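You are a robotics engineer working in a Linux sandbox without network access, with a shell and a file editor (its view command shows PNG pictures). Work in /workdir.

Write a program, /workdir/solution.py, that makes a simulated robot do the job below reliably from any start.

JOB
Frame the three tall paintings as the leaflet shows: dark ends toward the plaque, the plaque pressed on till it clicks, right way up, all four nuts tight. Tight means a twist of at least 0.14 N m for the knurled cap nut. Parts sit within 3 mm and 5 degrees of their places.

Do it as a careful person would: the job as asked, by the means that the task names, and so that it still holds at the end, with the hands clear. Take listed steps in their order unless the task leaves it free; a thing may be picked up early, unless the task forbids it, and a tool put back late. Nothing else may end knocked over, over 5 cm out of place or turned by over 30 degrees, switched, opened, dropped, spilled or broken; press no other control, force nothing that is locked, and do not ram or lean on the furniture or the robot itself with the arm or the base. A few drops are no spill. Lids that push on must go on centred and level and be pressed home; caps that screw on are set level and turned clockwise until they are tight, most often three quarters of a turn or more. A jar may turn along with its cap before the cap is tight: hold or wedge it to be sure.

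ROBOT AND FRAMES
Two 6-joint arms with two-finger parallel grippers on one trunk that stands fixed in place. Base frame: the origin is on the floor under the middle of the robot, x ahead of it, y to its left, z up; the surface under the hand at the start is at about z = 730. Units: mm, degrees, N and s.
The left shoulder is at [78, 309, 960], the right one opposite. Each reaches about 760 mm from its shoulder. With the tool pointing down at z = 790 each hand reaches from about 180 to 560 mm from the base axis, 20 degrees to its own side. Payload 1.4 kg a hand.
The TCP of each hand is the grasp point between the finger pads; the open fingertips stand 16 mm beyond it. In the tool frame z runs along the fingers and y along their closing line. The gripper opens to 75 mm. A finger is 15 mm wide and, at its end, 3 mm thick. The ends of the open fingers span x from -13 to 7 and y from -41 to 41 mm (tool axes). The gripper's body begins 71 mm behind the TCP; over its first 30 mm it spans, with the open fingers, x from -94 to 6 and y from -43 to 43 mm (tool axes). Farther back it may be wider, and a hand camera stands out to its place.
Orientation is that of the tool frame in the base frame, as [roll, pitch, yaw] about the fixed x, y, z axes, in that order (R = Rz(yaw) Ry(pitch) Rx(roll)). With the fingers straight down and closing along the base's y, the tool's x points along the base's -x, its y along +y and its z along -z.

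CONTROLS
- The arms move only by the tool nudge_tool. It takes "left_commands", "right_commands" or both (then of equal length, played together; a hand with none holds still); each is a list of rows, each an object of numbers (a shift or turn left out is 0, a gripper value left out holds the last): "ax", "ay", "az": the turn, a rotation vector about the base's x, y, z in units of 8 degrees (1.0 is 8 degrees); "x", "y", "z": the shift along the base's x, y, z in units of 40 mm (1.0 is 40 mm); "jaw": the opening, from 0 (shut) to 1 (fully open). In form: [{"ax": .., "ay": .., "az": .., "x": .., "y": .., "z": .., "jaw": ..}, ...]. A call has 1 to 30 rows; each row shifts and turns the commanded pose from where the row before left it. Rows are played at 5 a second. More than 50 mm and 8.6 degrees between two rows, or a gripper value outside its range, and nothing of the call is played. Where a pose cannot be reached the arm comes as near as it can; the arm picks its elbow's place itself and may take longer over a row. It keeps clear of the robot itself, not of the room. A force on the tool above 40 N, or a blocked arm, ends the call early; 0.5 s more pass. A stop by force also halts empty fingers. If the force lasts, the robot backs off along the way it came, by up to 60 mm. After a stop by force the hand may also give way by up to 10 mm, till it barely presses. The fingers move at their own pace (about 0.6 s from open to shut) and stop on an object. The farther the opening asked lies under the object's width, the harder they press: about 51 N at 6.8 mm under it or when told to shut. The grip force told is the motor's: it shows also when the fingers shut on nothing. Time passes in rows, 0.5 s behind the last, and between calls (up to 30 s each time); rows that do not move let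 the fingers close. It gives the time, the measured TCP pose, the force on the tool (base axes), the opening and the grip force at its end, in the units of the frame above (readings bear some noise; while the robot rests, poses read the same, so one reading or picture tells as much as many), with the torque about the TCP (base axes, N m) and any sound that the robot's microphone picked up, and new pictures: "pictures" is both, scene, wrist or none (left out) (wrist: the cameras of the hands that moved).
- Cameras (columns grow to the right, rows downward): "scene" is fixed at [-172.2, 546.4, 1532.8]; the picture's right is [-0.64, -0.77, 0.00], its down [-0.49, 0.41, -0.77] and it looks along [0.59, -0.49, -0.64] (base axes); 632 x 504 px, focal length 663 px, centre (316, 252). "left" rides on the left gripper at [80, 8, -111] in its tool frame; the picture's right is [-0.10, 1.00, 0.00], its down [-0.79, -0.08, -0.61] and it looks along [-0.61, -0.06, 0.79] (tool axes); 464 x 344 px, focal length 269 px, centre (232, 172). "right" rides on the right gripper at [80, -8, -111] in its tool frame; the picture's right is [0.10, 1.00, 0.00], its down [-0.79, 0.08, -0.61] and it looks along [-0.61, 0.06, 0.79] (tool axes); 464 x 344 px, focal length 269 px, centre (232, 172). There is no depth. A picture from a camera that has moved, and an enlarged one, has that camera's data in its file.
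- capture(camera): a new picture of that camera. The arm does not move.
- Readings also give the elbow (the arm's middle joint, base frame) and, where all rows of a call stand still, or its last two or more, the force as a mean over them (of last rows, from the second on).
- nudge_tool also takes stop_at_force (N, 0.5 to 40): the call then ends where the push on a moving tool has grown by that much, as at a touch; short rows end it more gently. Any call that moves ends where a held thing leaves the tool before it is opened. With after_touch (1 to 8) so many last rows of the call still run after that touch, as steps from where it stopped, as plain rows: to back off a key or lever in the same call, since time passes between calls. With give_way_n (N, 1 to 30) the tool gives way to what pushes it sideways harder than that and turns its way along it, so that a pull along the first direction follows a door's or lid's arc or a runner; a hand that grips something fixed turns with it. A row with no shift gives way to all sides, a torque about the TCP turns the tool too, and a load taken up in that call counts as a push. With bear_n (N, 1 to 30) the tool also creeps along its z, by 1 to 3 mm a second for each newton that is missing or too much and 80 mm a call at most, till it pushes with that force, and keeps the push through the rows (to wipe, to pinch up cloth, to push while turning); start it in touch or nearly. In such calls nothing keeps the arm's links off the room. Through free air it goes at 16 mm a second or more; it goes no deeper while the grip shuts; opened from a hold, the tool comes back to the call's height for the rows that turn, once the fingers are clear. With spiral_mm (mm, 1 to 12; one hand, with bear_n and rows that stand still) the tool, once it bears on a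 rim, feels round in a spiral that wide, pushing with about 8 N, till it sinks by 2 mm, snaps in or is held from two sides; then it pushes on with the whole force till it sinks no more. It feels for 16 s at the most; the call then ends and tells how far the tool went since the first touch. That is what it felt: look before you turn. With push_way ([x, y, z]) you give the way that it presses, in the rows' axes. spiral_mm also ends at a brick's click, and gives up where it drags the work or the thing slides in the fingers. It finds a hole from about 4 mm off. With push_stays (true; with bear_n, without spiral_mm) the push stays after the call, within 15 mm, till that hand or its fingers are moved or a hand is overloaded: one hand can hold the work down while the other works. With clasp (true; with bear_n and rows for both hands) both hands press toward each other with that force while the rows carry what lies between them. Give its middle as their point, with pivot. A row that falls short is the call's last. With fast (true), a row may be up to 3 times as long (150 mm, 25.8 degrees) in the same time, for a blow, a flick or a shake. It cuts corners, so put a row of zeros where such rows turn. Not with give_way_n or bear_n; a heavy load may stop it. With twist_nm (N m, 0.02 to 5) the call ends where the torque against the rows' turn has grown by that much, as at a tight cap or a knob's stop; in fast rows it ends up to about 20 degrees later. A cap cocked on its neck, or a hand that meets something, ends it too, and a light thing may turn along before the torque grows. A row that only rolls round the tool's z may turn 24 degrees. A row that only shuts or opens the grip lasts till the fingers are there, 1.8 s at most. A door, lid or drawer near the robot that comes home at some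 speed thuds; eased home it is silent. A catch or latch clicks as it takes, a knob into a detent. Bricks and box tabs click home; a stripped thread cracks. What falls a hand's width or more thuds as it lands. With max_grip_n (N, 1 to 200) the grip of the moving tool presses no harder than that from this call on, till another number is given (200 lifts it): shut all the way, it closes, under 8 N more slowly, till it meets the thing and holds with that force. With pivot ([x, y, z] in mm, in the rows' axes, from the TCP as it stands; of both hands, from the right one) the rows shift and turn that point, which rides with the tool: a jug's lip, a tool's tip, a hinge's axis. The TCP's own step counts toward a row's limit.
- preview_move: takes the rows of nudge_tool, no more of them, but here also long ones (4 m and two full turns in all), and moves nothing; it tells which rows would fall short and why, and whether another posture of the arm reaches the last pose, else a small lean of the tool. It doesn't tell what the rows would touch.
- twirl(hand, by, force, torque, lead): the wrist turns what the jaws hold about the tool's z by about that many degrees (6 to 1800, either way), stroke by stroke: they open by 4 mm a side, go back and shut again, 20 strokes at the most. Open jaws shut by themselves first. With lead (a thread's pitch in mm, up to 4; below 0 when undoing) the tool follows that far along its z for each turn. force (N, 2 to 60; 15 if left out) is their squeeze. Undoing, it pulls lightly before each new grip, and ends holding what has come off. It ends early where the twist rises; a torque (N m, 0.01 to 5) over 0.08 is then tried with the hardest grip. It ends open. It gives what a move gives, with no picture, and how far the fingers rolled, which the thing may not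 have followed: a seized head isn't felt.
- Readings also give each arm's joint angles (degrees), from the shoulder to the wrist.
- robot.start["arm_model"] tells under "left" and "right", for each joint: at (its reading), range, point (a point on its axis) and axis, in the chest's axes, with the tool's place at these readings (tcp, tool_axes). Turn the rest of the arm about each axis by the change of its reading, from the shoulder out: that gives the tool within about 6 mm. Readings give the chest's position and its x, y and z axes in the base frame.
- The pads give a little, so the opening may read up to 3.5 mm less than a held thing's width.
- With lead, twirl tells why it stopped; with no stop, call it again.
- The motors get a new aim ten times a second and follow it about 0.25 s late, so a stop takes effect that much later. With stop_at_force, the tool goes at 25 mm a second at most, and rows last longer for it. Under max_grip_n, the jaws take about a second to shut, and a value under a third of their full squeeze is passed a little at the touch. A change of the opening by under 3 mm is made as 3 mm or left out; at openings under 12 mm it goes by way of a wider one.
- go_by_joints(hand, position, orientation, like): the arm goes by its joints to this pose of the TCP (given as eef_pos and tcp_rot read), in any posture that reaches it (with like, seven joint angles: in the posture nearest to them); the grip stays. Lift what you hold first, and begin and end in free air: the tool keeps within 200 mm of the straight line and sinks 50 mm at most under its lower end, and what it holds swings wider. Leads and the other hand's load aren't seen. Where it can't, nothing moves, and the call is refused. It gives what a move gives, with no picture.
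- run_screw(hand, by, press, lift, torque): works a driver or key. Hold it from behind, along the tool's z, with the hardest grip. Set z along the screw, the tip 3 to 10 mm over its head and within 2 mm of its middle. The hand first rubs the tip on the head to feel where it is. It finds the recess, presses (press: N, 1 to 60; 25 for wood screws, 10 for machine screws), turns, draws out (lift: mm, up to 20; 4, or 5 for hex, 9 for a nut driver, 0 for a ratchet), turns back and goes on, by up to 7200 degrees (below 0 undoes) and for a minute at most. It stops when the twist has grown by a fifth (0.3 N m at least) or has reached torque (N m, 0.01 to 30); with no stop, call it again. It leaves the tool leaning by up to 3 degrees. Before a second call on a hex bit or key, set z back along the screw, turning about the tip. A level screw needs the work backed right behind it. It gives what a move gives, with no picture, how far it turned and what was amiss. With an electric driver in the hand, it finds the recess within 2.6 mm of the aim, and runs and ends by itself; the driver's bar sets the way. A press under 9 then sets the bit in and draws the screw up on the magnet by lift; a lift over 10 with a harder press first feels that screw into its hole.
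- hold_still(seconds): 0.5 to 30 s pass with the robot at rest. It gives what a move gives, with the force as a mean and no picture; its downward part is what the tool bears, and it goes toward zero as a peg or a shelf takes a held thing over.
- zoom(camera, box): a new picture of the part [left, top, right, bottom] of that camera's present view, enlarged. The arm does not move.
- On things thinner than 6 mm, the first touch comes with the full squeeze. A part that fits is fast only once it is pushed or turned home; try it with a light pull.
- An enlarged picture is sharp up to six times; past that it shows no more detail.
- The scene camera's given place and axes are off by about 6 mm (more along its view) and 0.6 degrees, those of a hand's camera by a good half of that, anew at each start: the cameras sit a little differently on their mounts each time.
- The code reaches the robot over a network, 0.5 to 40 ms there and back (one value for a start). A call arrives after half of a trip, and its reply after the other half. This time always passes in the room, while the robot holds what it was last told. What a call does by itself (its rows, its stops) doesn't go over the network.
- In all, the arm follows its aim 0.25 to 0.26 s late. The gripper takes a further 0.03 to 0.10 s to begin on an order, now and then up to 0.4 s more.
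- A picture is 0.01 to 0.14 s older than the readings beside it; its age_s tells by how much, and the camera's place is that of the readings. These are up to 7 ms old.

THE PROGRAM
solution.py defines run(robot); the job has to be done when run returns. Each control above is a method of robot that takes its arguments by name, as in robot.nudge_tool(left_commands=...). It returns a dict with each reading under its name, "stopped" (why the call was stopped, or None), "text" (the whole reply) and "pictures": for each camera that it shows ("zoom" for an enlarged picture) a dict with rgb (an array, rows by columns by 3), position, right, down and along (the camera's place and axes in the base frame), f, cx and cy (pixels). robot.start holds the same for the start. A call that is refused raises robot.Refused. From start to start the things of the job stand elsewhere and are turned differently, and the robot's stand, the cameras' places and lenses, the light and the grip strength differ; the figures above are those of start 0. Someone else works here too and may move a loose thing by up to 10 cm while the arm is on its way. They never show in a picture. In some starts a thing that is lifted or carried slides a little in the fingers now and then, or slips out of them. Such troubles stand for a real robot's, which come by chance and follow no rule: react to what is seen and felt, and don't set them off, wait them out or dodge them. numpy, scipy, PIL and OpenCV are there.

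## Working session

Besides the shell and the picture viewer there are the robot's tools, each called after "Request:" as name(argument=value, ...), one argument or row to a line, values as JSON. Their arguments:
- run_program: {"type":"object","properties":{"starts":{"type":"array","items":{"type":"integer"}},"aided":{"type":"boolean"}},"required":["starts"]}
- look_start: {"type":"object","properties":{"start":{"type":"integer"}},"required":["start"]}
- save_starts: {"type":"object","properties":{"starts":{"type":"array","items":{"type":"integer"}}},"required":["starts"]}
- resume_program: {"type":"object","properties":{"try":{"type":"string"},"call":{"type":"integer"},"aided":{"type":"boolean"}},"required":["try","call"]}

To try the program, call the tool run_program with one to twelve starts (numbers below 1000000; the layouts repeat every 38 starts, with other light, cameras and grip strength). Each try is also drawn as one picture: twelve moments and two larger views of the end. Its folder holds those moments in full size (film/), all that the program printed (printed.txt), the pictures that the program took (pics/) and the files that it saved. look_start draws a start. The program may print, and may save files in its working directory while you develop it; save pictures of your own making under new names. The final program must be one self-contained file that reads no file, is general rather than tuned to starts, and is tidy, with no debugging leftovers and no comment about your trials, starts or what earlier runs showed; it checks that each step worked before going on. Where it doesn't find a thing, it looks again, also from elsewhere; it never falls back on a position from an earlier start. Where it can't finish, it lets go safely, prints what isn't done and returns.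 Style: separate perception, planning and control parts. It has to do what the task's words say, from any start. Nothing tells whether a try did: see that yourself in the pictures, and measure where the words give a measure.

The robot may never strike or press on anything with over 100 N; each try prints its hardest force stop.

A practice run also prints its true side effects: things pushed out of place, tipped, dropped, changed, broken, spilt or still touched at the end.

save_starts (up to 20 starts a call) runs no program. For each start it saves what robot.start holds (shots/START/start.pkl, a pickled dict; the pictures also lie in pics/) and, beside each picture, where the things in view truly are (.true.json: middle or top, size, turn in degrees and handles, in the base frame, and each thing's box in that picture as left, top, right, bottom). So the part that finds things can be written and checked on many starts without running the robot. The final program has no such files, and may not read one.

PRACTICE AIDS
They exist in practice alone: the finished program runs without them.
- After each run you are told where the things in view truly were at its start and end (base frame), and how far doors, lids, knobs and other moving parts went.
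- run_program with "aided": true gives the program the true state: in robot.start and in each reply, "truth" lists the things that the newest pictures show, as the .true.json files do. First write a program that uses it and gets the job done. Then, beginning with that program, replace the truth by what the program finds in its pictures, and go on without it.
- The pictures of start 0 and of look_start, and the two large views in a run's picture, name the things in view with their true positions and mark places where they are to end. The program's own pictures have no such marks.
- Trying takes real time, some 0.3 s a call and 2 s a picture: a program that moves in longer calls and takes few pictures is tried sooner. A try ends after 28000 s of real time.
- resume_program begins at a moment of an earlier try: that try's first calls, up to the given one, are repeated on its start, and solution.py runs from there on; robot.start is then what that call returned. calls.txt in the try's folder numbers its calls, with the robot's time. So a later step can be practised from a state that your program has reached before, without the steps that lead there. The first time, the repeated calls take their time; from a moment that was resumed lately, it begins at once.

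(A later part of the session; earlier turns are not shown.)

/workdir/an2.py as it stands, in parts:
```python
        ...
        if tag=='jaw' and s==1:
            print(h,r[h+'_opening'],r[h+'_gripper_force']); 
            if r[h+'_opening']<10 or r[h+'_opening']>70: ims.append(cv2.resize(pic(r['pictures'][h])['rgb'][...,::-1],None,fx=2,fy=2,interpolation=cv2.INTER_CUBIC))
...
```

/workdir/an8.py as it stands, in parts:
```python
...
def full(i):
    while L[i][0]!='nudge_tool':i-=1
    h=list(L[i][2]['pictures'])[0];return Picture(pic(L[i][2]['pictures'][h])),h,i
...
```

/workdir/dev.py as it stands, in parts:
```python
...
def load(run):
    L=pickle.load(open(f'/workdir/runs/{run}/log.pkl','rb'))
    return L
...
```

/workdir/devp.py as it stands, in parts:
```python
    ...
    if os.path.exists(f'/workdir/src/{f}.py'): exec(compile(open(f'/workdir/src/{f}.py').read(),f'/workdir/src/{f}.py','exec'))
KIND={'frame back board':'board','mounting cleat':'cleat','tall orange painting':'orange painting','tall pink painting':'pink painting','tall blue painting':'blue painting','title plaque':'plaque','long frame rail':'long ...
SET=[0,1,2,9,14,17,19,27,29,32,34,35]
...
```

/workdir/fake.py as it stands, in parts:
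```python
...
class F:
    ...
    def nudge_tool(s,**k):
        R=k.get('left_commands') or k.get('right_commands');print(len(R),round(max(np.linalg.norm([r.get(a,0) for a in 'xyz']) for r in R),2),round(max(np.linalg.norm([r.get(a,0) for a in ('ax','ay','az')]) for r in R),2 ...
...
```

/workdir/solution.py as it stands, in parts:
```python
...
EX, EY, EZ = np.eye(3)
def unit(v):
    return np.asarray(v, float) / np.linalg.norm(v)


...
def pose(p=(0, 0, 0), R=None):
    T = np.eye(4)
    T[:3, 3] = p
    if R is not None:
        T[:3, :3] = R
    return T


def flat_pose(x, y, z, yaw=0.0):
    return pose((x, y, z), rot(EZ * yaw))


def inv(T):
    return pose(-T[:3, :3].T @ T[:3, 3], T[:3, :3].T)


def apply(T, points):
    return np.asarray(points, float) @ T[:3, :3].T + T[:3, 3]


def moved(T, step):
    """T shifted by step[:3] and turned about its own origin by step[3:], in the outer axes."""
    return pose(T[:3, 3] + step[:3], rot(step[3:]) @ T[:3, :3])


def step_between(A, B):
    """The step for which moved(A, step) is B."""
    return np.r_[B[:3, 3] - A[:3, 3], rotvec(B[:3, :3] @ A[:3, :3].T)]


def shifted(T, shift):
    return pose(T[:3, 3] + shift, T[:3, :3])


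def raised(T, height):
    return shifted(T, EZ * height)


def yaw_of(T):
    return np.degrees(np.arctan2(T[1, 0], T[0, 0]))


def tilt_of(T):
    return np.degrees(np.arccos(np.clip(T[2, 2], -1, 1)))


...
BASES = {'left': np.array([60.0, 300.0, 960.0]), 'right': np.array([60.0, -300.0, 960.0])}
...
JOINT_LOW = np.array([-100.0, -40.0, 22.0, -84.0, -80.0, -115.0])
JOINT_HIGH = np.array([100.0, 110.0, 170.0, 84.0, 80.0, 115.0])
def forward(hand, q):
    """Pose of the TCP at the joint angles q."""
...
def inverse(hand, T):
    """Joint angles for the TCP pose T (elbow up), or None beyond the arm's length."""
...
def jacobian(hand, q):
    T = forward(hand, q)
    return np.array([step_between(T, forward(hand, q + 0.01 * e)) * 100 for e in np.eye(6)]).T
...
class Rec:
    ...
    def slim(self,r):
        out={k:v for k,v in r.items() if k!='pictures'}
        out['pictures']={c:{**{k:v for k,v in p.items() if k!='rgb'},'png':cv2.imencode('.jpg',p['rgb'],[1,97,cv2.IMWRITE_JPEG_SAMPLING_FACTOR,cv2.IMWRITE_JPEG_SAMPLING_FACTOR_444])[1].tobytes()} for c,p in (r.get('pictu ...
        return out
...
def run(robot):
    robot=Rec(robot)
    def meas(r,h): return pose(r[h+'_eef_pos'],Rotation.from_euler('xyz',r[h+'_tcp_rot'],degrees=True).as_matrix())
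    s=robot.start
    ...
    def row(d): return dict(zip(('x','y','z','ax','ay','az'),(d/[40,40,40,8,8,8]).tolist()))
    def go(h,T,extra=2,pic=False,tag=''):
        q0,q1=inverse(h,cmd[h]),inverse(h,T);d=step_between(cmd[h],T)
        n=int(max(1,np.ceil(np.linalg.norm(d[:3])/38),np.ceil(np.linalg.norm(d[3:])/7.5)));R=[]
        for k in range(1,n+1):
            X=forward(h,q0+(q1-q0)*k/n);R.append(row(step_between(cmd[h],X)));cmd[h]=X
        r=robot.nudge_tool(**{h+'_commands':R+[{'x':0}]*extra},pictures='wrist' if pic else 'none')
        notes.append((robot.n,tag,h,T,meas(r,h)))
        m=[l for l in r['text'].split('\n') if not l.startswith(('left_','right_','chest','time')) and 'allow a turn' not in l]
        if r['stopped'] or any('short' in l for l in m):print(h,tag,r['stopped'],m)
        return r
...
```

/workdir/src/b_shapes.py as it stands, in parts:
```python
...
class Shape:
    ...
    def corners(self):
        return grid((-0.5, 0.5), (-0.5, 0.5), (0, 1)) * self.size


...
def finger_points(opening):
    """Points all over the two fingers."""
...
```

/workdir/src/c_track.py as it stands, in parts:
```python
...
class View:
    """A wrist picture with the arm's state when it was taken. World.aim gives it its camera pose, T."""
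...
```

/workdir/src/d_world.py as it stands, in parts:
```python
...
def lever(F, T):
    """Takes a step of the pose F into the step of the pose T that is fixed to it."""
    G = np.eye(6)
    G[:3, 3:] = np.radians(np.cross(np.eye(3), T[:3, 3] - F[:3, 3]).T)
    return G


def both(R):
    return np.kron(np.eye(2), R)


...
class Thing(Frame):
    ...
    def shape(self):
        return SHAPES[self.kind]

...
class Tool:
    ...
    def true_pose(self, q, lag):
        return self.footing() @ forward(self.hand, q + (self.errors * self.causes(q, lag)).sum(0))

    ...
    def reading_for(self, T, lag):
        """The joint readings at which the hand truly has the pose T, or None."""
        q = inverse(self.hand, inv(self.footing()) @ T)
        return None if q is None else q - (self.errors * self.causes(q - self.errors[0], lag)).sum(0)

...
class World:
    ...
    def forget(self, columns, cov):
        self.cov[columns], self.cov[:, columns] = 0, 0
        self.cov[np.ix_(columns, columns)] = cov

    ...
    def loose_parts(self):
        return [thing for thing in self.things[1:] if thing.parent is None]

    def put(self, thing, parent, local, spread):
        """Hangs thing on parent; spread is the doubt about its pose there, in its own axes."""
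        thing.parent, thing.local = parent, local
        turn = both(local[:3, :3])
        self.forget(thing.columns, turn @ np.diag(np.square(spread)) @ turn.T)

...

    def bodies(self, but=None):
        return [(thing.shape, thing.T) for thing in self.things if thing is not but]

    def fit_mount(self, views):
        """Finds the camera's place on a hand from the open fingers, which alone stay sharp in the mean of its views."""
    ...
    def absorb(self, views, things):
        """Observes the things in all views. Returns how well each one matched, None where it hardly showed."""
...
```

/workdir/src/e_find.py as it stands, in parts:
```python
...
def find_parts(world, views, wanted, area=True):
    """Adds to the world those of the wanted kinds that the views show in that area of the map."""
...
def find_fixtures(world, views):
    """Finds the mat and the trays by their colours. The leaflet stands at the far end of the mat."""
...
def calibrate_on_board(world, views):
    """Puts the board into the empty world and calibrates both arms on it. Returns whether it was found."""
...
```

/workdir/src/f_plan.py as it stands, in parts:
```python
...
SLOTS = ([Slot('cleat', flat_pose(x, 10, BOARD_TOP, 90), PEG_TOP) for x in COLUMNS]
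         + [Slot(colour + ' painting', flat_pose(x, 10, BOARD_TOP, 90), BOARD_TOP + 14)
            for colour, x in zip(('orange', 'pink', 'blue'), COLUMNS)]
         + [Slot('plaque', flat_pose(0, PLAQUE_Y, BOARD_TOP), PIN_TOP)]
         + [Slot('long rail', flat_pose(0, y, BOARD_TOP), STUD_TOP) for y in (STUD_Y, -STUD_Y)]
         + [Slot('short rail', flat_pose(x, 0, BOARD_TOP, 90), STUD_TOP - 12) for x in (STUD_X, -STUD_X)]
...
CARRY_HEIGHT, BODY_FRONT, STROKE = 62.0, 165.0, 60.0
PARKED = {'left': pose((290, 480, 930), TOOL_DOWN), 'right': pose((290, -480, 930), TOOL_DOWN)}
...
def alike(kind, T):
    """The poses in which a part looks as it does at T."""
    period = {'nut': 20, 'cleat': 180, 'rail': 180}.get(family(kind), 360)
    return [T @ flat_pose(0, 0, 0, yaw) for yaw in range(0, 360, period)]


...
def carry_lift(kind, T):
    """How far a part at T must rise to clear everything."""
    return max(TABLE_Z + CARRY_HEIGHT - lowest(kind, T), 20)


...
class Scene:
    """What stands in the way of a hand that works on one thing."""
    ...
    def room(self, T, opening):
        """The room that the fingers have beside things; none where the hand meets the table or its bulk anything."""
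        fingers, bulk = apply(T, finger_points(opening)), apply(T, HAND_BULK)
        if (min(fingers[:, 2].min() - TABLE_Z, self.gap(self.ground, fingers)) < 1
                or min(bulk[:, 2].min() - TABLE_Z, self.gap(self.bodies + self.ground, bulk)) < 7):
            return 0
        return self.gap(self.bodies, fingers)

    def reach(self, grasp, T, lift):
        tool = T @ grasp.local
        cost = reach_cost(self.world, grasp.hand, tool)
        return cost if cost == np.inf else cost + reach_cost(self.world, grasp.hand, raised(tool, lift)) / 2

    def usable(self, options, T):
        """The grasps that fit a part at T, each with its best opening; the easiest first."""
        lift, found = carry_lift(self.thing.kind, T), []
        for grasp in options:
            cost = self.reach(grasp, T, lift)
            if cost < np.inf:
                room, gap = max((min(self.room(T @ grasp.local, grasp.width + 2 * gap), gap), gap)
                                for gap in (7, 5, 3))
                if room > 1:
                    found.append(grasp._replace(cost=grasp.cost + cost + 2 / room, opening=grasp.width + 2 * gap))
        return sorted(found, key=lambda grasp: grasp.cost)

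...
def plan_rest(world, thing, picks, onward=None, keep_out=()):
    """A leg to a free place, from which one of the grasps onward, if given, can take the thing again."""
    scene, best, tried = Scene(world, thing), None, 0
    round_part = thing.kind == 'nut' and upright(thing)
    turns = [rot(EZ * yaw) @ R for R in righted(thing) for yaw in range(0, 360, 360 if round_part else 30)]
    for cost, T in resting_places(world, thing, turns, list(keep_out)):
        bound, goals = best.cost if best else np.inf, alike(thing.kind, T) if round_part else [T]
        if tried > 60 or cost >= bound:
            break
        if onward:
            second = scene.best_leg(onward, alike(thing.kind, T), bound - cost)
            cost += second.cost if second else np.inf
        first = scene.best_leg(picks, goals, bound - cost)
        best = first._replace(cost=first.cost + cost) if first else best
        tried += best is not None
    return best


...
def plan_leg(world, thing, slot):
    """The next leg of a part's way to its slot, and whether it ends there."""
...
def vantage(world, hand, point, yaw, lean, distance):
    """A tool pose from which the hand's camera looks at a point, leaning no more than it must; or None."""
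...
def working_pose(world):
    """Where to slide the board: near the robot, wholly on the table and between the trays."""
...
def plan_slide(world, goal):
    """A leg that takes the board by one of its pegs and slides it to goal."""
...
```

```bash
cd /workdir && python3 - <<'E'
p='/workdir/src/d_world.py';s=open(p).read()
a=s.index('    def put(self');b=s.index('    def bodies(')
s=s[:a]+'''    def put(self, thing, parent, local, spread, about=None):
        """Hangs thing on parent, with that doubt about its pose there."""
        thing.parent, thing.local = parent, local
        self.forget(thing.columns, 0)
        self.loosen(thing, spread, about)

    def loosen(self, thing, spread, about=None):
        """Adds doubt about a thing's pose, in its own frame or in the frame about (given in its parent's)."""
        about = thing.local if about is None else about
        G = lever(about, thing.local) @ both(about[:3, :3])
        self.cov[np.ix_(thing.columns, thing.columns)] += G @ np.diag(np.square(spread)) @ G.T

'''+s[b:]
open(p,'w').write(s)
p='/workdir/src/f_plan.py';s=open(p).read()
s=s.replace('''                room, gap = max((min(self.room(T @ grasp.local, grasp.width + 2 * gap), gap), gap)
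                                for gap in (7, 5, 3))
                if room > 1:
                    found.append(grasp._replace(cost=grasp.cost + cost + 2 / room, opening=grasp.width + 2 * gap))
''','''                room, opening = self.best_opening(T @ grasp.local, grasp.width)
                if room > 1:
                    found.append(grasp._replace(cost=grasp.cost + cost + 2 / room, opening=opening))
''')
s=s.replace('''    def reach(self, grasp''','''    def best_opening(self, T, width):
        """The most room that the open fingers can have on both their sides, and the opening for it."""
        return max((min(self.room(T, width + 2 * gap), gap), width + 2 * gap) for gap in (7, 5, 4, 2.5))

    def reach(self, grasp''')
s=s.replace('''            cost += second.cost if second else np.inf
''','''            if not second:
                continue
            cost += second.cost
''')
s+='''

def safe_path(world, hand, start, end, held):
    """Joint readings from start to end that keep the hand, and the points that it holds, off table, leaflet and robot."""
    tool, points = world.tools[hand], np.r_[finger_points(FULL_OPENING), HAND_BULK, held]
    leaflet = inv(world.fixtures['leaflet'][1]) if 'leaflet' in world.fixtures else pose((-9999, 0, 0))

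    def excess(q):
        p = apply(tool.true_pose(q, np.zeros(6)), points)
        x, y, _ = apply(leaflet, p).T
        return np.maximum([TABLE_Z + CARRY_HEIGHT - p[:, 2].min(), BODY_FRONT - p[:, 0].min(),
                           np.minimum(x + 65, 340 - np.abs(y)).max()], 0)

    step = step_between(forward(hand, start), forward(hand, end))
    count = int(max(np.linalg.norm(step[:3]) / 24, np.linalg.norm(step[3:]) / 5, np.abs(end - start).max() / 5)) + 2
    first, last, path = excess(start), excess(end), []
    for share in (1 - np.cos(np.linspace(0, np.pi, count + 1)[1:])) / 2:
        q = start + share * (end - start)
        low, near, far = np.maximum(excess(q) - first - share * (last - first), 0)
        clear = inverse(hand, shifted(forward(hand, q), (near - far, 0, low)))
        path.append(q if clear is None else clear)
    return path
'''
open(p,'w').write(s)
E
cat > src/g_control.py <<'E'


# ======================================================================
# Control: moving soft, sticky joints to where the cameras say the hand must be
# ======================================================================

# How far a joint stays behind its command after a move up and after a move down, in degrees; its stiffness in N m a degree.
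LAG_UP, LAG_DOWN = np.array([0.28, 1.1, 0.5, 0.65, 0.55, 0.5]), np.array([0.2, 1.3, 0.87, 0.7, 0.7, 0.55])
STIFFNESS = np.radians([80, 80, 80, 40, 10, 10])
ROW_UNITS = np.array([40, 40, 40, 8, 8, 8])


def lead(move):
    return np.where(move > 0, LAG_UP, -LAG_DOWN)


class Arms:
    def __init__(self, robot, world):
        self.robot, self.world = robot, world
        self.command, self.opening, self.reply = {}, {}, None
        self.read(robot.start)

    def read(self, reply):
        self.reply = reply
        for hand, tool in self.world.tools.items():
            R = Rotation.from_euler('xyz', reply[hand + '_tcp_rot'], degrees=True).as_matrix()
            joints = inverse(hand, pose(reply[hand + '_eef_pos'], R))
            tool.joints = tool.joints if joints is None else joints
            tool.lag = self.command.setdefault(hand, tool.joints) - tool.joints
            self.opening[hand] = reply[hand + '_opening']

    def sync(self, hand, joints):
        """Goes to these joint readings by an absolute command, so that the command is known again."""
        T = forward(hand, joints)
        angles = Rotation.from_matrix(T[:3, :3]).as_euler('xyz', degrees=True)
        self.robot.go_by_joints(hand=hand, position=T[:3, 3].tolist(), orientation=angles.tolist())
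        self.command[hand] = joints
        self.read(self.robot.hold_still(seconds=0.5))

    def play(self, hand, path, opening=None):
        """Commands the joint angles in path, one set a row. Returns whether all rows were played in full."""
        rows, last = [], forward(hand, self.command[hand])
        path = np.clip(path, JOINT_LOW - 1, JOINT_HIGH + 1)
        for q in path:
            step = step_between(last, forward(hand, q))
            parts = int(max(np.linalg.norm(step[:3]) / 48, np.linalg.norm(step[3:]) / 8.3)) + 1
            rows += [dict(zip(('x', 'y', 'z', 'ax', 'ay', 'az'), (step / parts / ROW_UNITS).tolist())) for _ in range(parts)]
            last = forward(hand, q)
        if opening is not None:
            rows[0]['jaw'] = float(np.clip(opening / FULL_OPENING, 0, 1))
        self.command[hand] = path[-1]
        for first in range(0, len(rows), 30):
            self.read(self.robot.nudge_tool(**{hand + '_commands': rows[first:first + 30]}))
            if self.reply['stopped'] or 'short' in self.reply['text'].replace('short frame rail', ''):
                self.sync(hand, self.world.tools[hand].joints)
                return False
        return True

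    def look(self, hand):
        reply = self.robot.capture(camera=hand)
        tool = self.world.tools[hand]
        return View(hand, reply['pictures'][hand], tool.joints, tool.lag, self.opening[hand])

    def travel(self, hand, T, held=None, opening=None):
        """A long move, above everything, to the true tool pose T."""
        tool = self.world.tools[hand]
        end = tool.reading_for(T, np.zeros(6))
        if end is None:
            return False
        points = apply(held.local, held.shape.corners()) if held else np.zeros((0, 3))
        path = safe_path(self.world, hand, tool.joints, end, points)
        ahead = lead(end - tool.joints) * (np.abs(end - tool.joints) > 0.2)
        return self.play(hand, [q + ahead for q in [tool.joints] + path + [end] * 2], opening)

    def push_offset(self, hand, force):
        """The change of the command that makes the tool press with this force (base axes, N)."""
        return np.degrees(jacobian(hand, self.world.tools[hand].joints)[:3]).T @ force / 1000 / STIFFNESS

    def steer(self, hand, T, force=(0, 0, 0), pace=6.0):
        """A short straight move to the true tool pose T, where the tool then presses with force."""
        tool = self.world.tools[hand]
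        end = tool.reading_for(T, tool.lag)
        if end is None:
            return False
        ahead = np.where(np.abs(end - tool.joints) > 0.12, lead(end - tool.joints), tool.lag)
        end = tool.reading_for(T, ahead)
        start, step = forward(hand, tool.joints), step_between(forward(hand, tool.joints), forward(hand, end))
        count = int(max(np.linalg.norm(step[:3]) / pace, np.linalg.norm(step[3:]) / 3)) + 1
        path = [inverse(hand, moved(start, step * k / count)) for k in range(count)] + [end]
        path = [q + ahead for q in path if q is not None]
        return self.play(hand, path + [path[-1] + self.push_offset(hand, force)] * 2)

    def relax(self, hand, opening=None):
        """Takes the strain out of the arm, then sets the fingers."""
        joints = self.world.tools[hand].joints
        self.play(hand, [joints])
        if opening is not None:
            self.grip(hand, opening)

    def grip(self, hand, opening):
        self.play(hand, [self.command[hand]] * 2, opening)
E
cat > src/h_job.py <<'E'


# ======================================================================
# The job
# ======================================================================

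# Points on the right half of the table that the survey looks at, with the hand's yaw and lean; the left half mirrors them.
SURVEY = [(330, -430, -20, -15), (520, -430, -10, 0), (520, -220, 5, 0), (330, -220, 10, -15), (350, -20, 30, -10),
          (500, 0, 30, 0), (440, 0, 85, -20), (450, -130, 85, -20), (460, -260, 85, -20), (460, -380, 80, -20),
          (440, -490, 70, -20)]
PAD = pose((-2, 0, 10))


def levelled(T):
    return flat_pose(*T[:3, 3], yaw_of(T)) if tilt_of(T) < 5 else T


class Job:
    def __init__(self, robot):
        self.world = World()
        self.arms = Arms(robot, self.world)
        self.active = None

    def use(self, hand):
        """Clears the table's middle for one hand by parking the other."""
        if self.active not in (None, hand):
            self.arms.travel(self.active, PARKED[self.active])
        self.active = hand

    def survey(self):
        views = []
        for hand, side in (('left', -1), ('right', 1)):
            self.use(hand)
            for x, y, yaw, lean in SURVEY:
                T = vantage(self.world, hand, np.array([x, y * side, TABLE_Z + 15]), yaw * side, lean, 290)
                if T is not None and self.arms.travel(hand, T, opening=FULL_OPENING):
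                    views.append(self.arms.look(hand))
        return views

    def missing(self):
        kinds = [slot.kind for slot in SLOTS]
        for thing in self.world.things[1:]:
            kinds.remove(thing.kind)
        return kinds

    def take_stock(self):
        for hand in BASES:
            self.arms.sync(hand, inverse(hand, PARKED[hand]))
        views = self.survey()
        for hand in BASES:
            self.world.fit_mount([view for view in views if view.hand == hand])
        if not calibrate_on_board(self.world, views):
            return False
        self.arms.read(self.arms.reply)
        for _ in range(2):
            find_parts(self.world, views, self.missing())
        return find_fixtures(self.world, views)

    def watch(self, hand, *things):
        """One picture, in which the board and these things are observed. Returns their matches."""
        view = self.arms.look(hand)
        self.world.loosen(self.world.board, (0.2, 0.2, 0, 0, 0, 0.1))
        others = [thing for thing in self.world.things if thing not in things]
        near = [thing for thing in others[1:] if thing.parent is None and np.linalg.norm(thing.middle - self.world.tools[hand].T[:3, 3]) < 130]
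        return self.world.absorb([view], others[:1] + near + list(things))[-len(things):]

    def pick(self, thing, grasp, lift):
        hand, tool = grasp.hand, self.world.tools[grasp.hand]
        self.use(hand)
        self.arms.travel(hand, raised(levelled(thing.T) @ grasp.local, lift), opening=grasp.opening)
        self.world.loosen(thing, (2, 1, 0, 0, 0, 1 * (thing.kind != 'nut')))
        match, = self.watch(hand, thing)
        note('hover', match)
        for height in (20, 0, 0, 0):
            target = raised(levelled(thing.T) @ grasp.local, height)
            self.arms.steer(hand, target)
            match, = self.watch(hand, thing)
            error = step_between(np.eye(4), inv(PAD) @ inv(levelled(thing.T) @ grasp.local) @ tool.T @ PAD)
            note('down', height, match, error + (0, 0, height, 0, 0, 0))
            if height == 0 and (np.abs(error[:3]) < (2.5, 3, 1.6)).all():
                break
        self.arms.relax(hand, 0)
        nominal = inv(grasp.local)
        step = step_between(nominal, inv(tool.T) @ thing.T) * (1, 0, 1, 0, 1, 0)
        if thing is not self.world.board:
            self.world.put(thing, tool, moved(nominal, step), (0.7, 0.25, 0.7, 0.5, 1.0, 0.4), PAD)
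        note('grip', self.arms.opening[hand] - grasp.width)
        return True

    def slide_board(self):
        world, board = self.world, self.world.board
        goal = working_pose(world)
        leg = plan_slide(world, goal)
        note('slide', board.T[:3, 3], yaw_of(board.T), goal[:3, 3], yaw_of(goal))
        hand, tool = leg.grasp.hand, world.tools[leg.grasp.hand]
        self.pick(board, leg.grasp, 50)
        held = inv(tool.T) @ board.T
        self.arms.steer(hand, goal @ inv(held), pace=8)
        self.arms.relax(hand, 24)
        T = tool.T @ held
        world.put(board, None, flat_pose(*T[:2, 3], TABLE_Z, yaw_of(T)), (3, 3, 0.15, 0.05, 0.05, 4))
        note('slid', board.T[:3, 3], yaw_of(board.T))
        self.arms.steer(hand, raised(tool.T, 55), pace=10)
        note('seen', self.watch(hand, board), board.T[:3, 3], yaw_of(board.T))

    def offset(self, thing, place):
        """The held part's step from its place, in the place's axes."""
        return step_between(np.eye(4), inv(self.world.board.T @ place) @ thing.T)

    def insert(self, thing, slot, leg):
        world, hand = self.world, leg.grasp.hand
        tool = world.tools[hand]
        place = min(alike(slot.kind, slot.local), key=lambda T: np.linalg.norm(step_between(world.board.T @ T, leg.goal)[3:]))
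        entry = slot.entry - place[2, 3]

        def target(height):
            return world.board.T @ raised(place, height) @ inv(thing.local)

        def see(tag):
            world.loosen(thing, (0.15, 0.05, 0.15, 0.1, 0.2, 0.1), PAD)
            note(tag, *self.watch(hand, world.board, thing), self.offset(thing, place) - (0, 0, entry, 0, 0, 0), tool.lag)

        self.arms.travel(hand, target(carry_lift(slot.kind, leg.goal)), thing)
        see('over')
        for height in (12, 4):
            self.arms.steer(hand, target(entry + height))
            see('near')
        for _ in range(4):
            if np.hypot(*self.offset(thing, place)[:2]) < 0.7:
                break
            self.arms.steer(hand, target(entry + 4))
            see('align')
        self.arms.steer(hand, target(entry - 4), pace=2)
        see('land')
        force = 0
        for _ in range(10):
            error = self.offset(thing, place)
            if error[2] < entry - 2.5:
                break
            force += 0.7
            way = -(world.board.T @ place)[:3, :2] @ unit(error[:2])
            self.arms.steer(hand, target(entry - 4), force=force * way - 2 * EZ)
            see('slide')
        self.arms.steer(hand, target(-2), force=(0, 0, -3), pace=3)
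        see('home')
        opening = Scene(world, thing).best_opening(tool.T, leg.grasp.width)[1]
        self.arms.relax(hand, opening)
        world.put(thing, world.board, inv(world.board.T) @ thing.T, (0.7, 0.7, 1, 1, 1, 1))
        self.arms.steer(hand, raised(tool.T, carry_lift(slot.kind, leg.goal)))
        note('left', *self.watch(hand, thing), self.offset(thing, place))

    def fit(self, slot):
        world = self.world
        thing = next(thing for thing in world.loose_parts() if thing.kind == slot.kind)
        leg, final = plan_leg(world, thing, slot)
        note('=====', slot.kind, leg.grasp.hand, final, leg.cost, leg.grasp.opening)
        lift, hand = carry_lift(thing.kind, thing.T), leg.grasp.hand
        self.pick(thing, leg.grasp, lift)
        self.arms.steer(hand, raised(world.tools[hand].T, lift), pace=10)
        note('lifted', *self.watch(hand, thing), step_between(inv(leg.grasp.local), thing.local))
        self.insert(thing, slot, leg)
E
cat > src/dev_main.py <<'E'
import os, time, pickle, traceback
np.set_printoptions(precision=1,suppress=True,linewidth=200)
REC=None
def note(*a):
    with open('notes.txt','a') as f: print(f'[{REC.n}]',*[round(float(x),2) if isinstance(x,(float,np.floating)) else x for x in a],file=f)
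KNOWN=('left_','right_','chest','time','truth')
class Rec:
    def __init__(self, robot, n=0):
        self.robot=robot; self.start=robot.start; self.Refused=robot.Refused; self.n=n; self.log={n:('start',{},self.slim(robot.start))}
    def slim(self,r):
        out={k:v for k,v in r.items() if k not in('pictures','arm_model')}
        out['pictures']={c:{**{k:v for k,v in p.items() if k!='rgb'},'png':cv2.imencode('.jpg',p['rgb'],[1,95,cv2.IMWRITE_JPEG_SAMPLING_FACTOR,cv2.IMWRITE_JPEG_SAMPLING_FACTOR_444])[1].tobytes()} for c,p in (r.get('pictures') or {}).items()}
        return out
    def __getattr__(self,name):
        if name.startswith('__'): raise AttributeError(name)
        f=getattr(self.robot,name)
        def call(**kw):
            r=f(**kw); self.n+=1; self.log[self.n]=(name,kw,self.slim(r))
            m=[l for l in r['text'].split('\n') if l and not l.startswith(KNOWN) and 'allow a turn' not in l and '.png' not in l]
            if r.get('stopped') or m: note('!!',name,r.get('stopped'),m)
            return r
        return call
    def save(self): pickle.dump(self.log,open('log.pkl','wb'))
import io
class Pk(pickle.Pickler):
    def persistent_id(self,o):
        if isinstance(o,Rec): return 'REC'
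        if isinstance(o,type) and globals().get(o.__name__) is o and o.__name__ in OWN: return o.__name__
    def reducer_override(self,o):
        if type(o).__name__ in OWN and not isinstance(o,(tuple,type)): return make,(type(o).__name__,),vars(o)
        if o is make: return str,('MAKE',)
        return NotImplemented
OWN=('Job','Arms','World','Frame','Thing','Tool','Shape','View')
def checkpoint(job,tag):
    import sys,types
    m=sys.modules.setdefault('devmod',types.ModuleType('devmod'))
    for k in OWN+('Slot','Grasp','Leg'): globals()[k].__module__='devmod'; setattr(m,k,globals()[k])
    robot,job.arms.robot=job.arms.robot,None; reply,job.arms.reply=job.arms.reply,None
    pickle.dump(job,open(f'ck_{REC.n}.pkl','wb')); job.arms.robot=robot; job.arms.reply=reply; note('CHECKPOINT',tag,'t',reply['time'],'cpu',time.process_time())
def restore(path):
    import sys,types
    m=sys.modules.setdefault('devmod',types.ModuleType('devmod'))
    for k in OWN+('Slot','Grasp','Leg'): globals()[k].__module__='devmod'; setattr(m,k,globals()[k])
    job=pickle.load(open(path,'rb')); job.arms.robot=REC; return job
E
python3 - <<'E'
p='/workdir/src/dev_main.py';s=open(p).read()
a=s.index('import io');b=s.index("OWN=(")
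open(p,'w').write(s[:a]+s[b:])
E
cat > src/exp7.py <<'E'
def run(robot):
    global REC
    REC=Rec(robot)
    try:
        job=Job(REC); note('stock',job.take_stock(),job.missing()); checkpoint(job,'stock')
        job.slide_board(); checkpoint(job,'slid')
        for slot in SLOTS[:6]:
            job.fit(slot); checkpoint(job,slot.kind)
        job.arms.travel(job.active,vantage(job.world,job.active,job.world.board.T[:3,3],30,0,260)); job.arms.look(job.active)
    except Exception: note(traceback.format_exc())
    REC.save()
E
cat > build.sh <<'E'
#!/bin/bash
cd /workdir; (echo "import os; os.environ['OPENBLAS_NUM_THREADS']='1'"; cat src/[a-h]_*.py src/dev_main.py src/$1.py) > solution.py; python3 -m pyflakes solution.py 2>/dev/null | head; python3 -c "exec(open('solution.py').read())"
E
chmod +x build.sh; ./build.sh exp7
```

```text
(no output)
```

Request:
run_program(
  starts=[34,12],
)

```text
start 34: the program ran to its end; ended at 346 s after 296 calls; force stops 0; side effects: none; picture: runs/012_start34/film.png
truly, at the start (base frame, mm): frame back board middle [571.0, -79.0, 752.0], turned -87.0 degrees; mounting cleat middle [450.0, -267.0, 745.0], turned -88.0 degrees; tall orange painting middle [601.0, -355.0, 746.0], turned -88.0 degrees; mounting cleat middle [452.0, -333.0, 745.0], turned -88.0 degrees; tall pink painting middle [603.0, -437.0, 746.0], turned -88.0 degrees; mounting cleat middle [454.0, -399.0, 745.0], turned -88.0 degrees; tall blue painting middle [599.0, -273.0, 746.0], turned -88.0 degrees; long frame rail middle [558.0, 368.0, 739.0], turned -4.0 degrees; short frame rail middle [530.0, 215.0, 750.0], turned 0.0 degrees; long frame rail middle [530.0, 263.0, 750.0], turned 0.0 degrees; short frame rail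 middle [530.0, 167.0, 750.0], turned 0.0 degrees; title plaque middle [455.0, -457.0, 745.0], turned 2.0 degrees; knurled cap nut middle [399.0, 101.0, 746.0], turned 14.0 degrees; knurled cap nut middle [505.0, 87.0, 746.0], turned -105.0 degrees; knurled cap nut middle [543.0, 78.0, 746.0], turned 163.0 degrees; knurled cap nut middle [611.0, 110.0, 746.0], turned -90.0 degrees
truly, at the end (base frame, mm): frame back board middle [452.0, -80.0, 752.0], turned -95.0 degrees; tall orange painting middle [467.0, -17.0, 755.0], turned -95.0 degrees; tall pink painting middle [463.0, -81.0, 755.0], turned -95.0 degrees; tall blue painting middle [456.0, -143.0, 755.0], turned -95.0 degrees; long frame rail middle [558.0, 368.0, 739.0], turned -4.0 degrees; short frame rail middle [530.0, 215.0, 750.0], turned 0.0 degrees; long frame rail middle [530.0, 263.0, 750.0], turned 0.0 degrees; short frame rail middle [530.0, 167.0, 750.0], turned 0.0 degrees; title plaque middle [455.0, -457.0, 745.0], turned 2.0 degrees; knurled cap nut middle [399.0, 101.0, 746.0], turned 14.0 degrees; knurled cap nut middle [611.0, 110.0, 746.0], turned -90.0 degrees; canvas board middle [531.0, -357.0, 734.0], turned -88.0 degrees; frame rail board middle [530.0, 205.0, 734.0], turned -90.0 degrees; frame leaflet middle [817.0, -75.0, 863.0], turned -95.0 degrees

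start 12: the program ran to its end; ended at 337 s after 275 calls; force stops 0; side effects: none; picture: runs/012_start12/film.png
truly, at the start (base frame, mm): frame back board middle [449.0, -76.0, 752.0], turned -86.0 degrees; mounting cleat middle [352.0, -268.0, 745.0], turned -90.0 degrees; tall orange painting middle [500.0, -360.0, 746.0], turned -90.0 degrees; mounting cleat middle [352.0, -334.0, 745.0], turned -90.0 degrees; tall pink painting middle [500.0, -442.0, 746.0], turned -90.0 degrees; mounting cleat middle [352.0, -400.0, 745.0], turned -90.0 degrees; tall blue painting middle [500.0, -278.0, 746.0], turned -90.0 degrees; long frame rail middle [440.0, 317.0, 750.0], turned -3.0 degrees; short frame rail middle [434.0, 222.0, 750.0], turned -3.0 degrees; long frame rail middle [437.0, 269.0, 750.0], turned -3.0 degrees; short frame rail middle [432.0, 174.0, 750.0], turned -3.0 degrees; title plaque middle [352.0, -458.0, 745.0], turned 0.0 degrees; knurled cap nut middle [264.0, 120.0, 738.0], turned -90.0 degrees; knurled cap nut middle [394.0, 130.0, 746.0], turned -66.0 degrees; knurled cap nut middle [466.0, 82.0, 746.0], turned 172.0 degrees; knurled cap nut middle [509.0, 112.0, 746.0], turned -93.0 degrees
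truly, at the end (base frame, mm): frame back board middle [393.0, -62.0, 752.0], turned -74.0 degrees; tall orange painting middle [384.0, 2.0, 755.0], turned -74.0 degrees; tall pink painting middle [402.0, -60.0, 755.0], turned -74.0 degrees; tall blue painting middle [419.0, -120.0, 755.0], turned -74.0 degrees; long frame rail middle [440.0, 317.0, 750.0], turned -3.0 degrees; short frame rail middle [434.0, 222.0, 750.0], turned -3.0 degrees; long frame rail middle [437.0, 269.0, 750.0], turned -3.0 degrees; short frame rail middle [432.0, 174.0, 750.0], turned -3.0 degrees; title plaque middle [352.0, -458.0, 745.0], turned 0.0 degrees; knurled cap nut middle [264.0, 120.0, 738.0], turned -90.0 degrees; knurled cap nut middle [394.0, 130.0, 746.0], turned -66.0 degrees; knurled cap nut middle [509.0, 112.0, 746.0], turned -93.0 degrees; canvas board middle [430.0, -360.0, 734.0], turned -90.0 degrees; frame rail board middle [434.0, 212.0, 734.0], turned -93.0 degrees; frame leaflet middle [715.0, -118.0, 863.0], turned -89.0 degrees
```

```bash
cd /workdir && cut -c1-150 runs/012_start34/notes.txt | head -120; ls runs/012_start34 | head -30
```

```text
[6] !! capture None ['taken']
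[8] !! capture None ['taken']
[10] !! capture None ['taken']
[12] !! capture None ['taken']
[14] !! capture None ['taken']
[16] !! capture None ['taken']
[18] !! capture None ['taken']
[20] !! capture None ['taken']
[22] !! capture None ['taken']
[25] !! capture None ['taken']
[27] !! capture None ['taken']
[29] !! capture None ['taken']
[31] !! capture None ['taken']
[33] !! capture None ['taken']
[35] !! capture None ['taken']
[37] !! capture None ['taken']
[39] !! capture None ['taken']
[41] !! capture None ['taken']
[41] stock True []
[41] CHECKPOINT stock t 58.9 cpu 17.53
[41] slide [570.8 -68.6 730. ] -85.72 [436.1 -66.4 730. ] -85.72
[43] !! capture None ['taken']
[43] hover 0.78
[45] !! capture None ['taken']
[45] down 20 0.77 [-7.6 -2.  -2.7  0.3 -0.1  0.3]
[47] !! capture None ['taken']
[47] down 0 0.79 [-2.7 -1.8 -3.9  0.3 -0.4  0.2]
[49] !! capture None ['taken']
[49] down 0 0.78 [ 1.5 -1.2  0.4  0.2  0.   0.2]
[51] grip -0.8
[54] slid [450.8 -67.5 730. ] -86.59
[56] !! capture None ['taken']
[56] seen [np.float64(0.7597409941268265)] [451.5 -70.6 730. ] -94.22
[56] CHECKPOINT slid t 97.6 cpu 18.17
[56] ===== cleat right True 0.72 50.0
[58] !! capture None ['taken']
[58] hover 0.8
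[60] !! capture None ['taken']
[60] down 20 0.84 [-5.3  2.2 -1.7  0.1 -0.3 -0. ]
[62] !! capture None ['taken']
[62] down 0 0.84 [-1.2  2.2 -0.4  0.1 -0.4 -0.2]
[64] grip -1.2
[66] !! capture None ['taken']
[66] lifted 0.85 [ 1.2 -0.1  0.5 -0.  -0.2 -0. ]
[68] !! capture None ['taken']
[68] over 0.76 0.85 [ 2.2 -1.2 44.  -0.1 -0.1  0. ] [ 0.2  1.1 -0.4  0.1 -0.6 -0.7]
[70] !! capture None ['taken']
[70] near 0.75 0.83 [ 3.4  1.3 14.   0.3 -0.4 -0.2] [ 0.4  0.8  1.6 -1.  -0.5 -0.5]
[72] !! capture None ['taken']
[72] near 0.77 0.84 [ 0.4 -0.9  5.  -0.   0.  -0.1] [ 0.3  1.2  0.6 -0.9 -0.5 -0.5]
[74] !! capture None ['taken']
[74] align 0.78 0.83 [ 0.3 -0.8  3.6 -0.   0.1 -0.1] [ 0.4  1.1  0.7 -0.8 -0.5 -0.5]
[76] !! capture None ['taken']
[76] align 0.78 0.83 [ 0.1 -0.7  3.5 -0.   0.1 -0.1] [ 0.5  1.   0.7 -0.8 -0.6 -0.4]
[78] !! capture None ['taken']
[78] align 0.77 0.83 [-0.9  0.5  3.3 -0.   0.1 -0.1] [ 0.4  1.1  0.5 -0.7 -0.6 -0.3]
[80] !! capture None ['taken']
[80] align 0.78 0.84 [ 2.2  2.7  5.7  0.4 -0.4  0.2] [ 0.4  0.8 -0.1 -0.7 -0.6  0.4]
[82] !! capture None ['taken']
[82] land 0.78 0.83 [ 2.   2.3 -0.7  0.2 -0.5  0.2] [ 0.3  1.2  1.1 -0.9 -0.6  0.3]
[84] !! capture None ['taken']
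[84] slide 0.78 0.82 [ 1.9  2.2 -1.   0.2 -0.5  0.2] [ 0.1  2.1  1.3 -0.5 -0.6  0.4]
[86] !! capture None ['taken']
[86] slide 0.78 0.83 [ 2.   2.3 -1.   0.2 -0.5  0.1] [-0.3  2.   1.8 -0.2  0.4  0.6]
[88] !! capture None ['taken']
[88] slide 0.79 0.83 [ 1.9  2.2 -1.   0.2 -0.4  0.3] [-0.5  2.8  2.1 -0.4 -0.   0.7]
[90] !! capture None ['taken']
[90] slide 0.79 0.83 [ 1.9  2.2 -1.1  0.2 -0.5  0.3] [-0.7  3.8  2.1 -0.  -0.5 -0.4]
[92] !! capture None ['taken']
[92] slide 0.8 0.82 [ 1.8  2.2 -1.2 -0.  -0.3  0.2] [-0.4  4.2  3.4 -0.8  0.  -0.1]
[94] !! capture None ['taken']
[94] slide 0.8 0.83 [ 1.5  2.  -1.2  0.2 -0.5  0.2] [-0.5  0.1  2.1  0.7 -0.2  0.5]
[96] !! capture None ['taken']
[96] slide 0.81 0.82 [ 1.1  1.8 -1.1  0.1 -0.7  0.5] [-0.7  2.8  3.1  2.3 -0.5  1.1]
[98] !! capture None ['taken']
[98] slide 0.81 0.83 [ 1.2  1.8 -0.9 -0.2 -0.3  0.3] [-0.9  1.9  2.2  1.2 -1.1  0.3]
[100] !! capture None ['taken']
[100] slide 0.8 0.82 [ 1.3  1.3 -1.1 -0.  -0.5  0.8] [-0.8  0.3  2.4  1.1 -1.   0.8]
[102] !! capture None ['taken']
[102] slide 0.79 0.8 [-0.6 -0.1 -2.5 -0.2 -0.1  0.4] [-0.4  2.7  2.3  2.9 -0.3  0.2]
[104] !! capture None ['taken']
[104] home 0.79 0.8 [  0.1   0.5 -10.5  -0.1  -0.1  -0.1] [-0.2  2.   1.5 -1.2  0.5 -0.4]
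[108] !! capture None ['taken']
[108] left 0.88 [ 0.3  0.5 -0.6  0.3 -0.4 -0. ]
[108] CHECKPOINT cleat t 149.1 cpu 20.63
[108] ===== cleat right True 0.58 50.0
[110] !! capture None ['taken']
[110] hover 0.83
[112] !! capture None ['taken']
[112] down 20 0.84 [-5.2  1.9 -1.3  0.1 -0.1 -0.5]
[114] !! capture None ['taken']
[114] down 0 0.86 [-1.2  2.  -1.2 -0.  -0.1 -0.1]
[116] grip -1.2
[118] !! capture None ['taken']
[118] lifted 0.85 [ 1.1 -0.1  1.1  0.1 -0.5 -0. ]
[120] !! capture None ['taken']
[120] over 0.75 0.85 [ 1.6 -3.1 41.5 -0.2  0.  -0.5] [ 0.3  1.  -0.9  0.5 -0.4 -0.4]
[122] !! capture None ['taken']
[122] near 0.77 0.85 [ 1.7 -0.4 13.8 -0.1 -0.  -0.3] [ 0.4  1.   1.2 -1.2  0.7 -0.2]
[124] !! capture None ['taken']
[124] near 0.78 0.86 [ 2.   0.   6.2  0.1 -0.3 -0.3] [ 0.4  1.2  0.8 -0.9  0.8  0.7]
[126] !! capture None ['taken']
[126] align 0.79 0.87 [ 0.6  0.8  4.3 -0.  -0.2 -0.2] [ 0.3  1.   0.7 -0.7  0.9  0.8]
[128] !! capture None ['taken']
[128] align 0.8 0.87 [-0.6  1.3  3.4  0.3  0.2  0.3] [ 0.3  1.   0.5 -0.6  0.6  0.2]
[130] !! capture None ['taken']
[130] align 0.79 0.86 [-2.4 -0.9  3.1 -0.2  0.5  0.2] [ 0.2  0.8  0.6  0.3 -0.8 -0.6]
[132] !! capture None ['taken']
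[132] align 0.78 0.87 [-1.   0.2  2.9  0.   0.2 -0. ] [ 0.2  0.7  0.5 -0.7 -0.8 -0.5]
[134] !! capture None ['taken']
[134] land 0.78 0.83 [ 0.4  0.  -3.7 -0.2 -0.  -0.2] [ 0.2  0.9  1.  -1.2 -0.5 -0.3]
[136] !! capture None ['taken']
[136] home 0.8 0.86 [  0.2  -0.1 -10.6  -0.1  -0.2   0.1] [ 0.1  2.1  1.1 -1.   0.5  0.5]
[140] !! capture None ['taken']
[140] left 0.89 [ 0.4 -0.1 -0.7 -0.1 -0.6  0. ]
[140] CHECKPOINT cleat t 182.4 cpu 21.8
[140] ===== cleat right True 0.58 50.0
[142] !! capture None ['taken']
[142] hover 0.8
[144] !! capture None ['taken']
calls.txt
ck_108.pkl
ck_140.pkl
ck_186.pkl
ck_224.pkl
ck_258.pkl
ck_294.pkl
ck_41.pkl
ck_56.pkl
film
film.png
log.pkl
notes.txt
pics
printed.txt
solution.py
```

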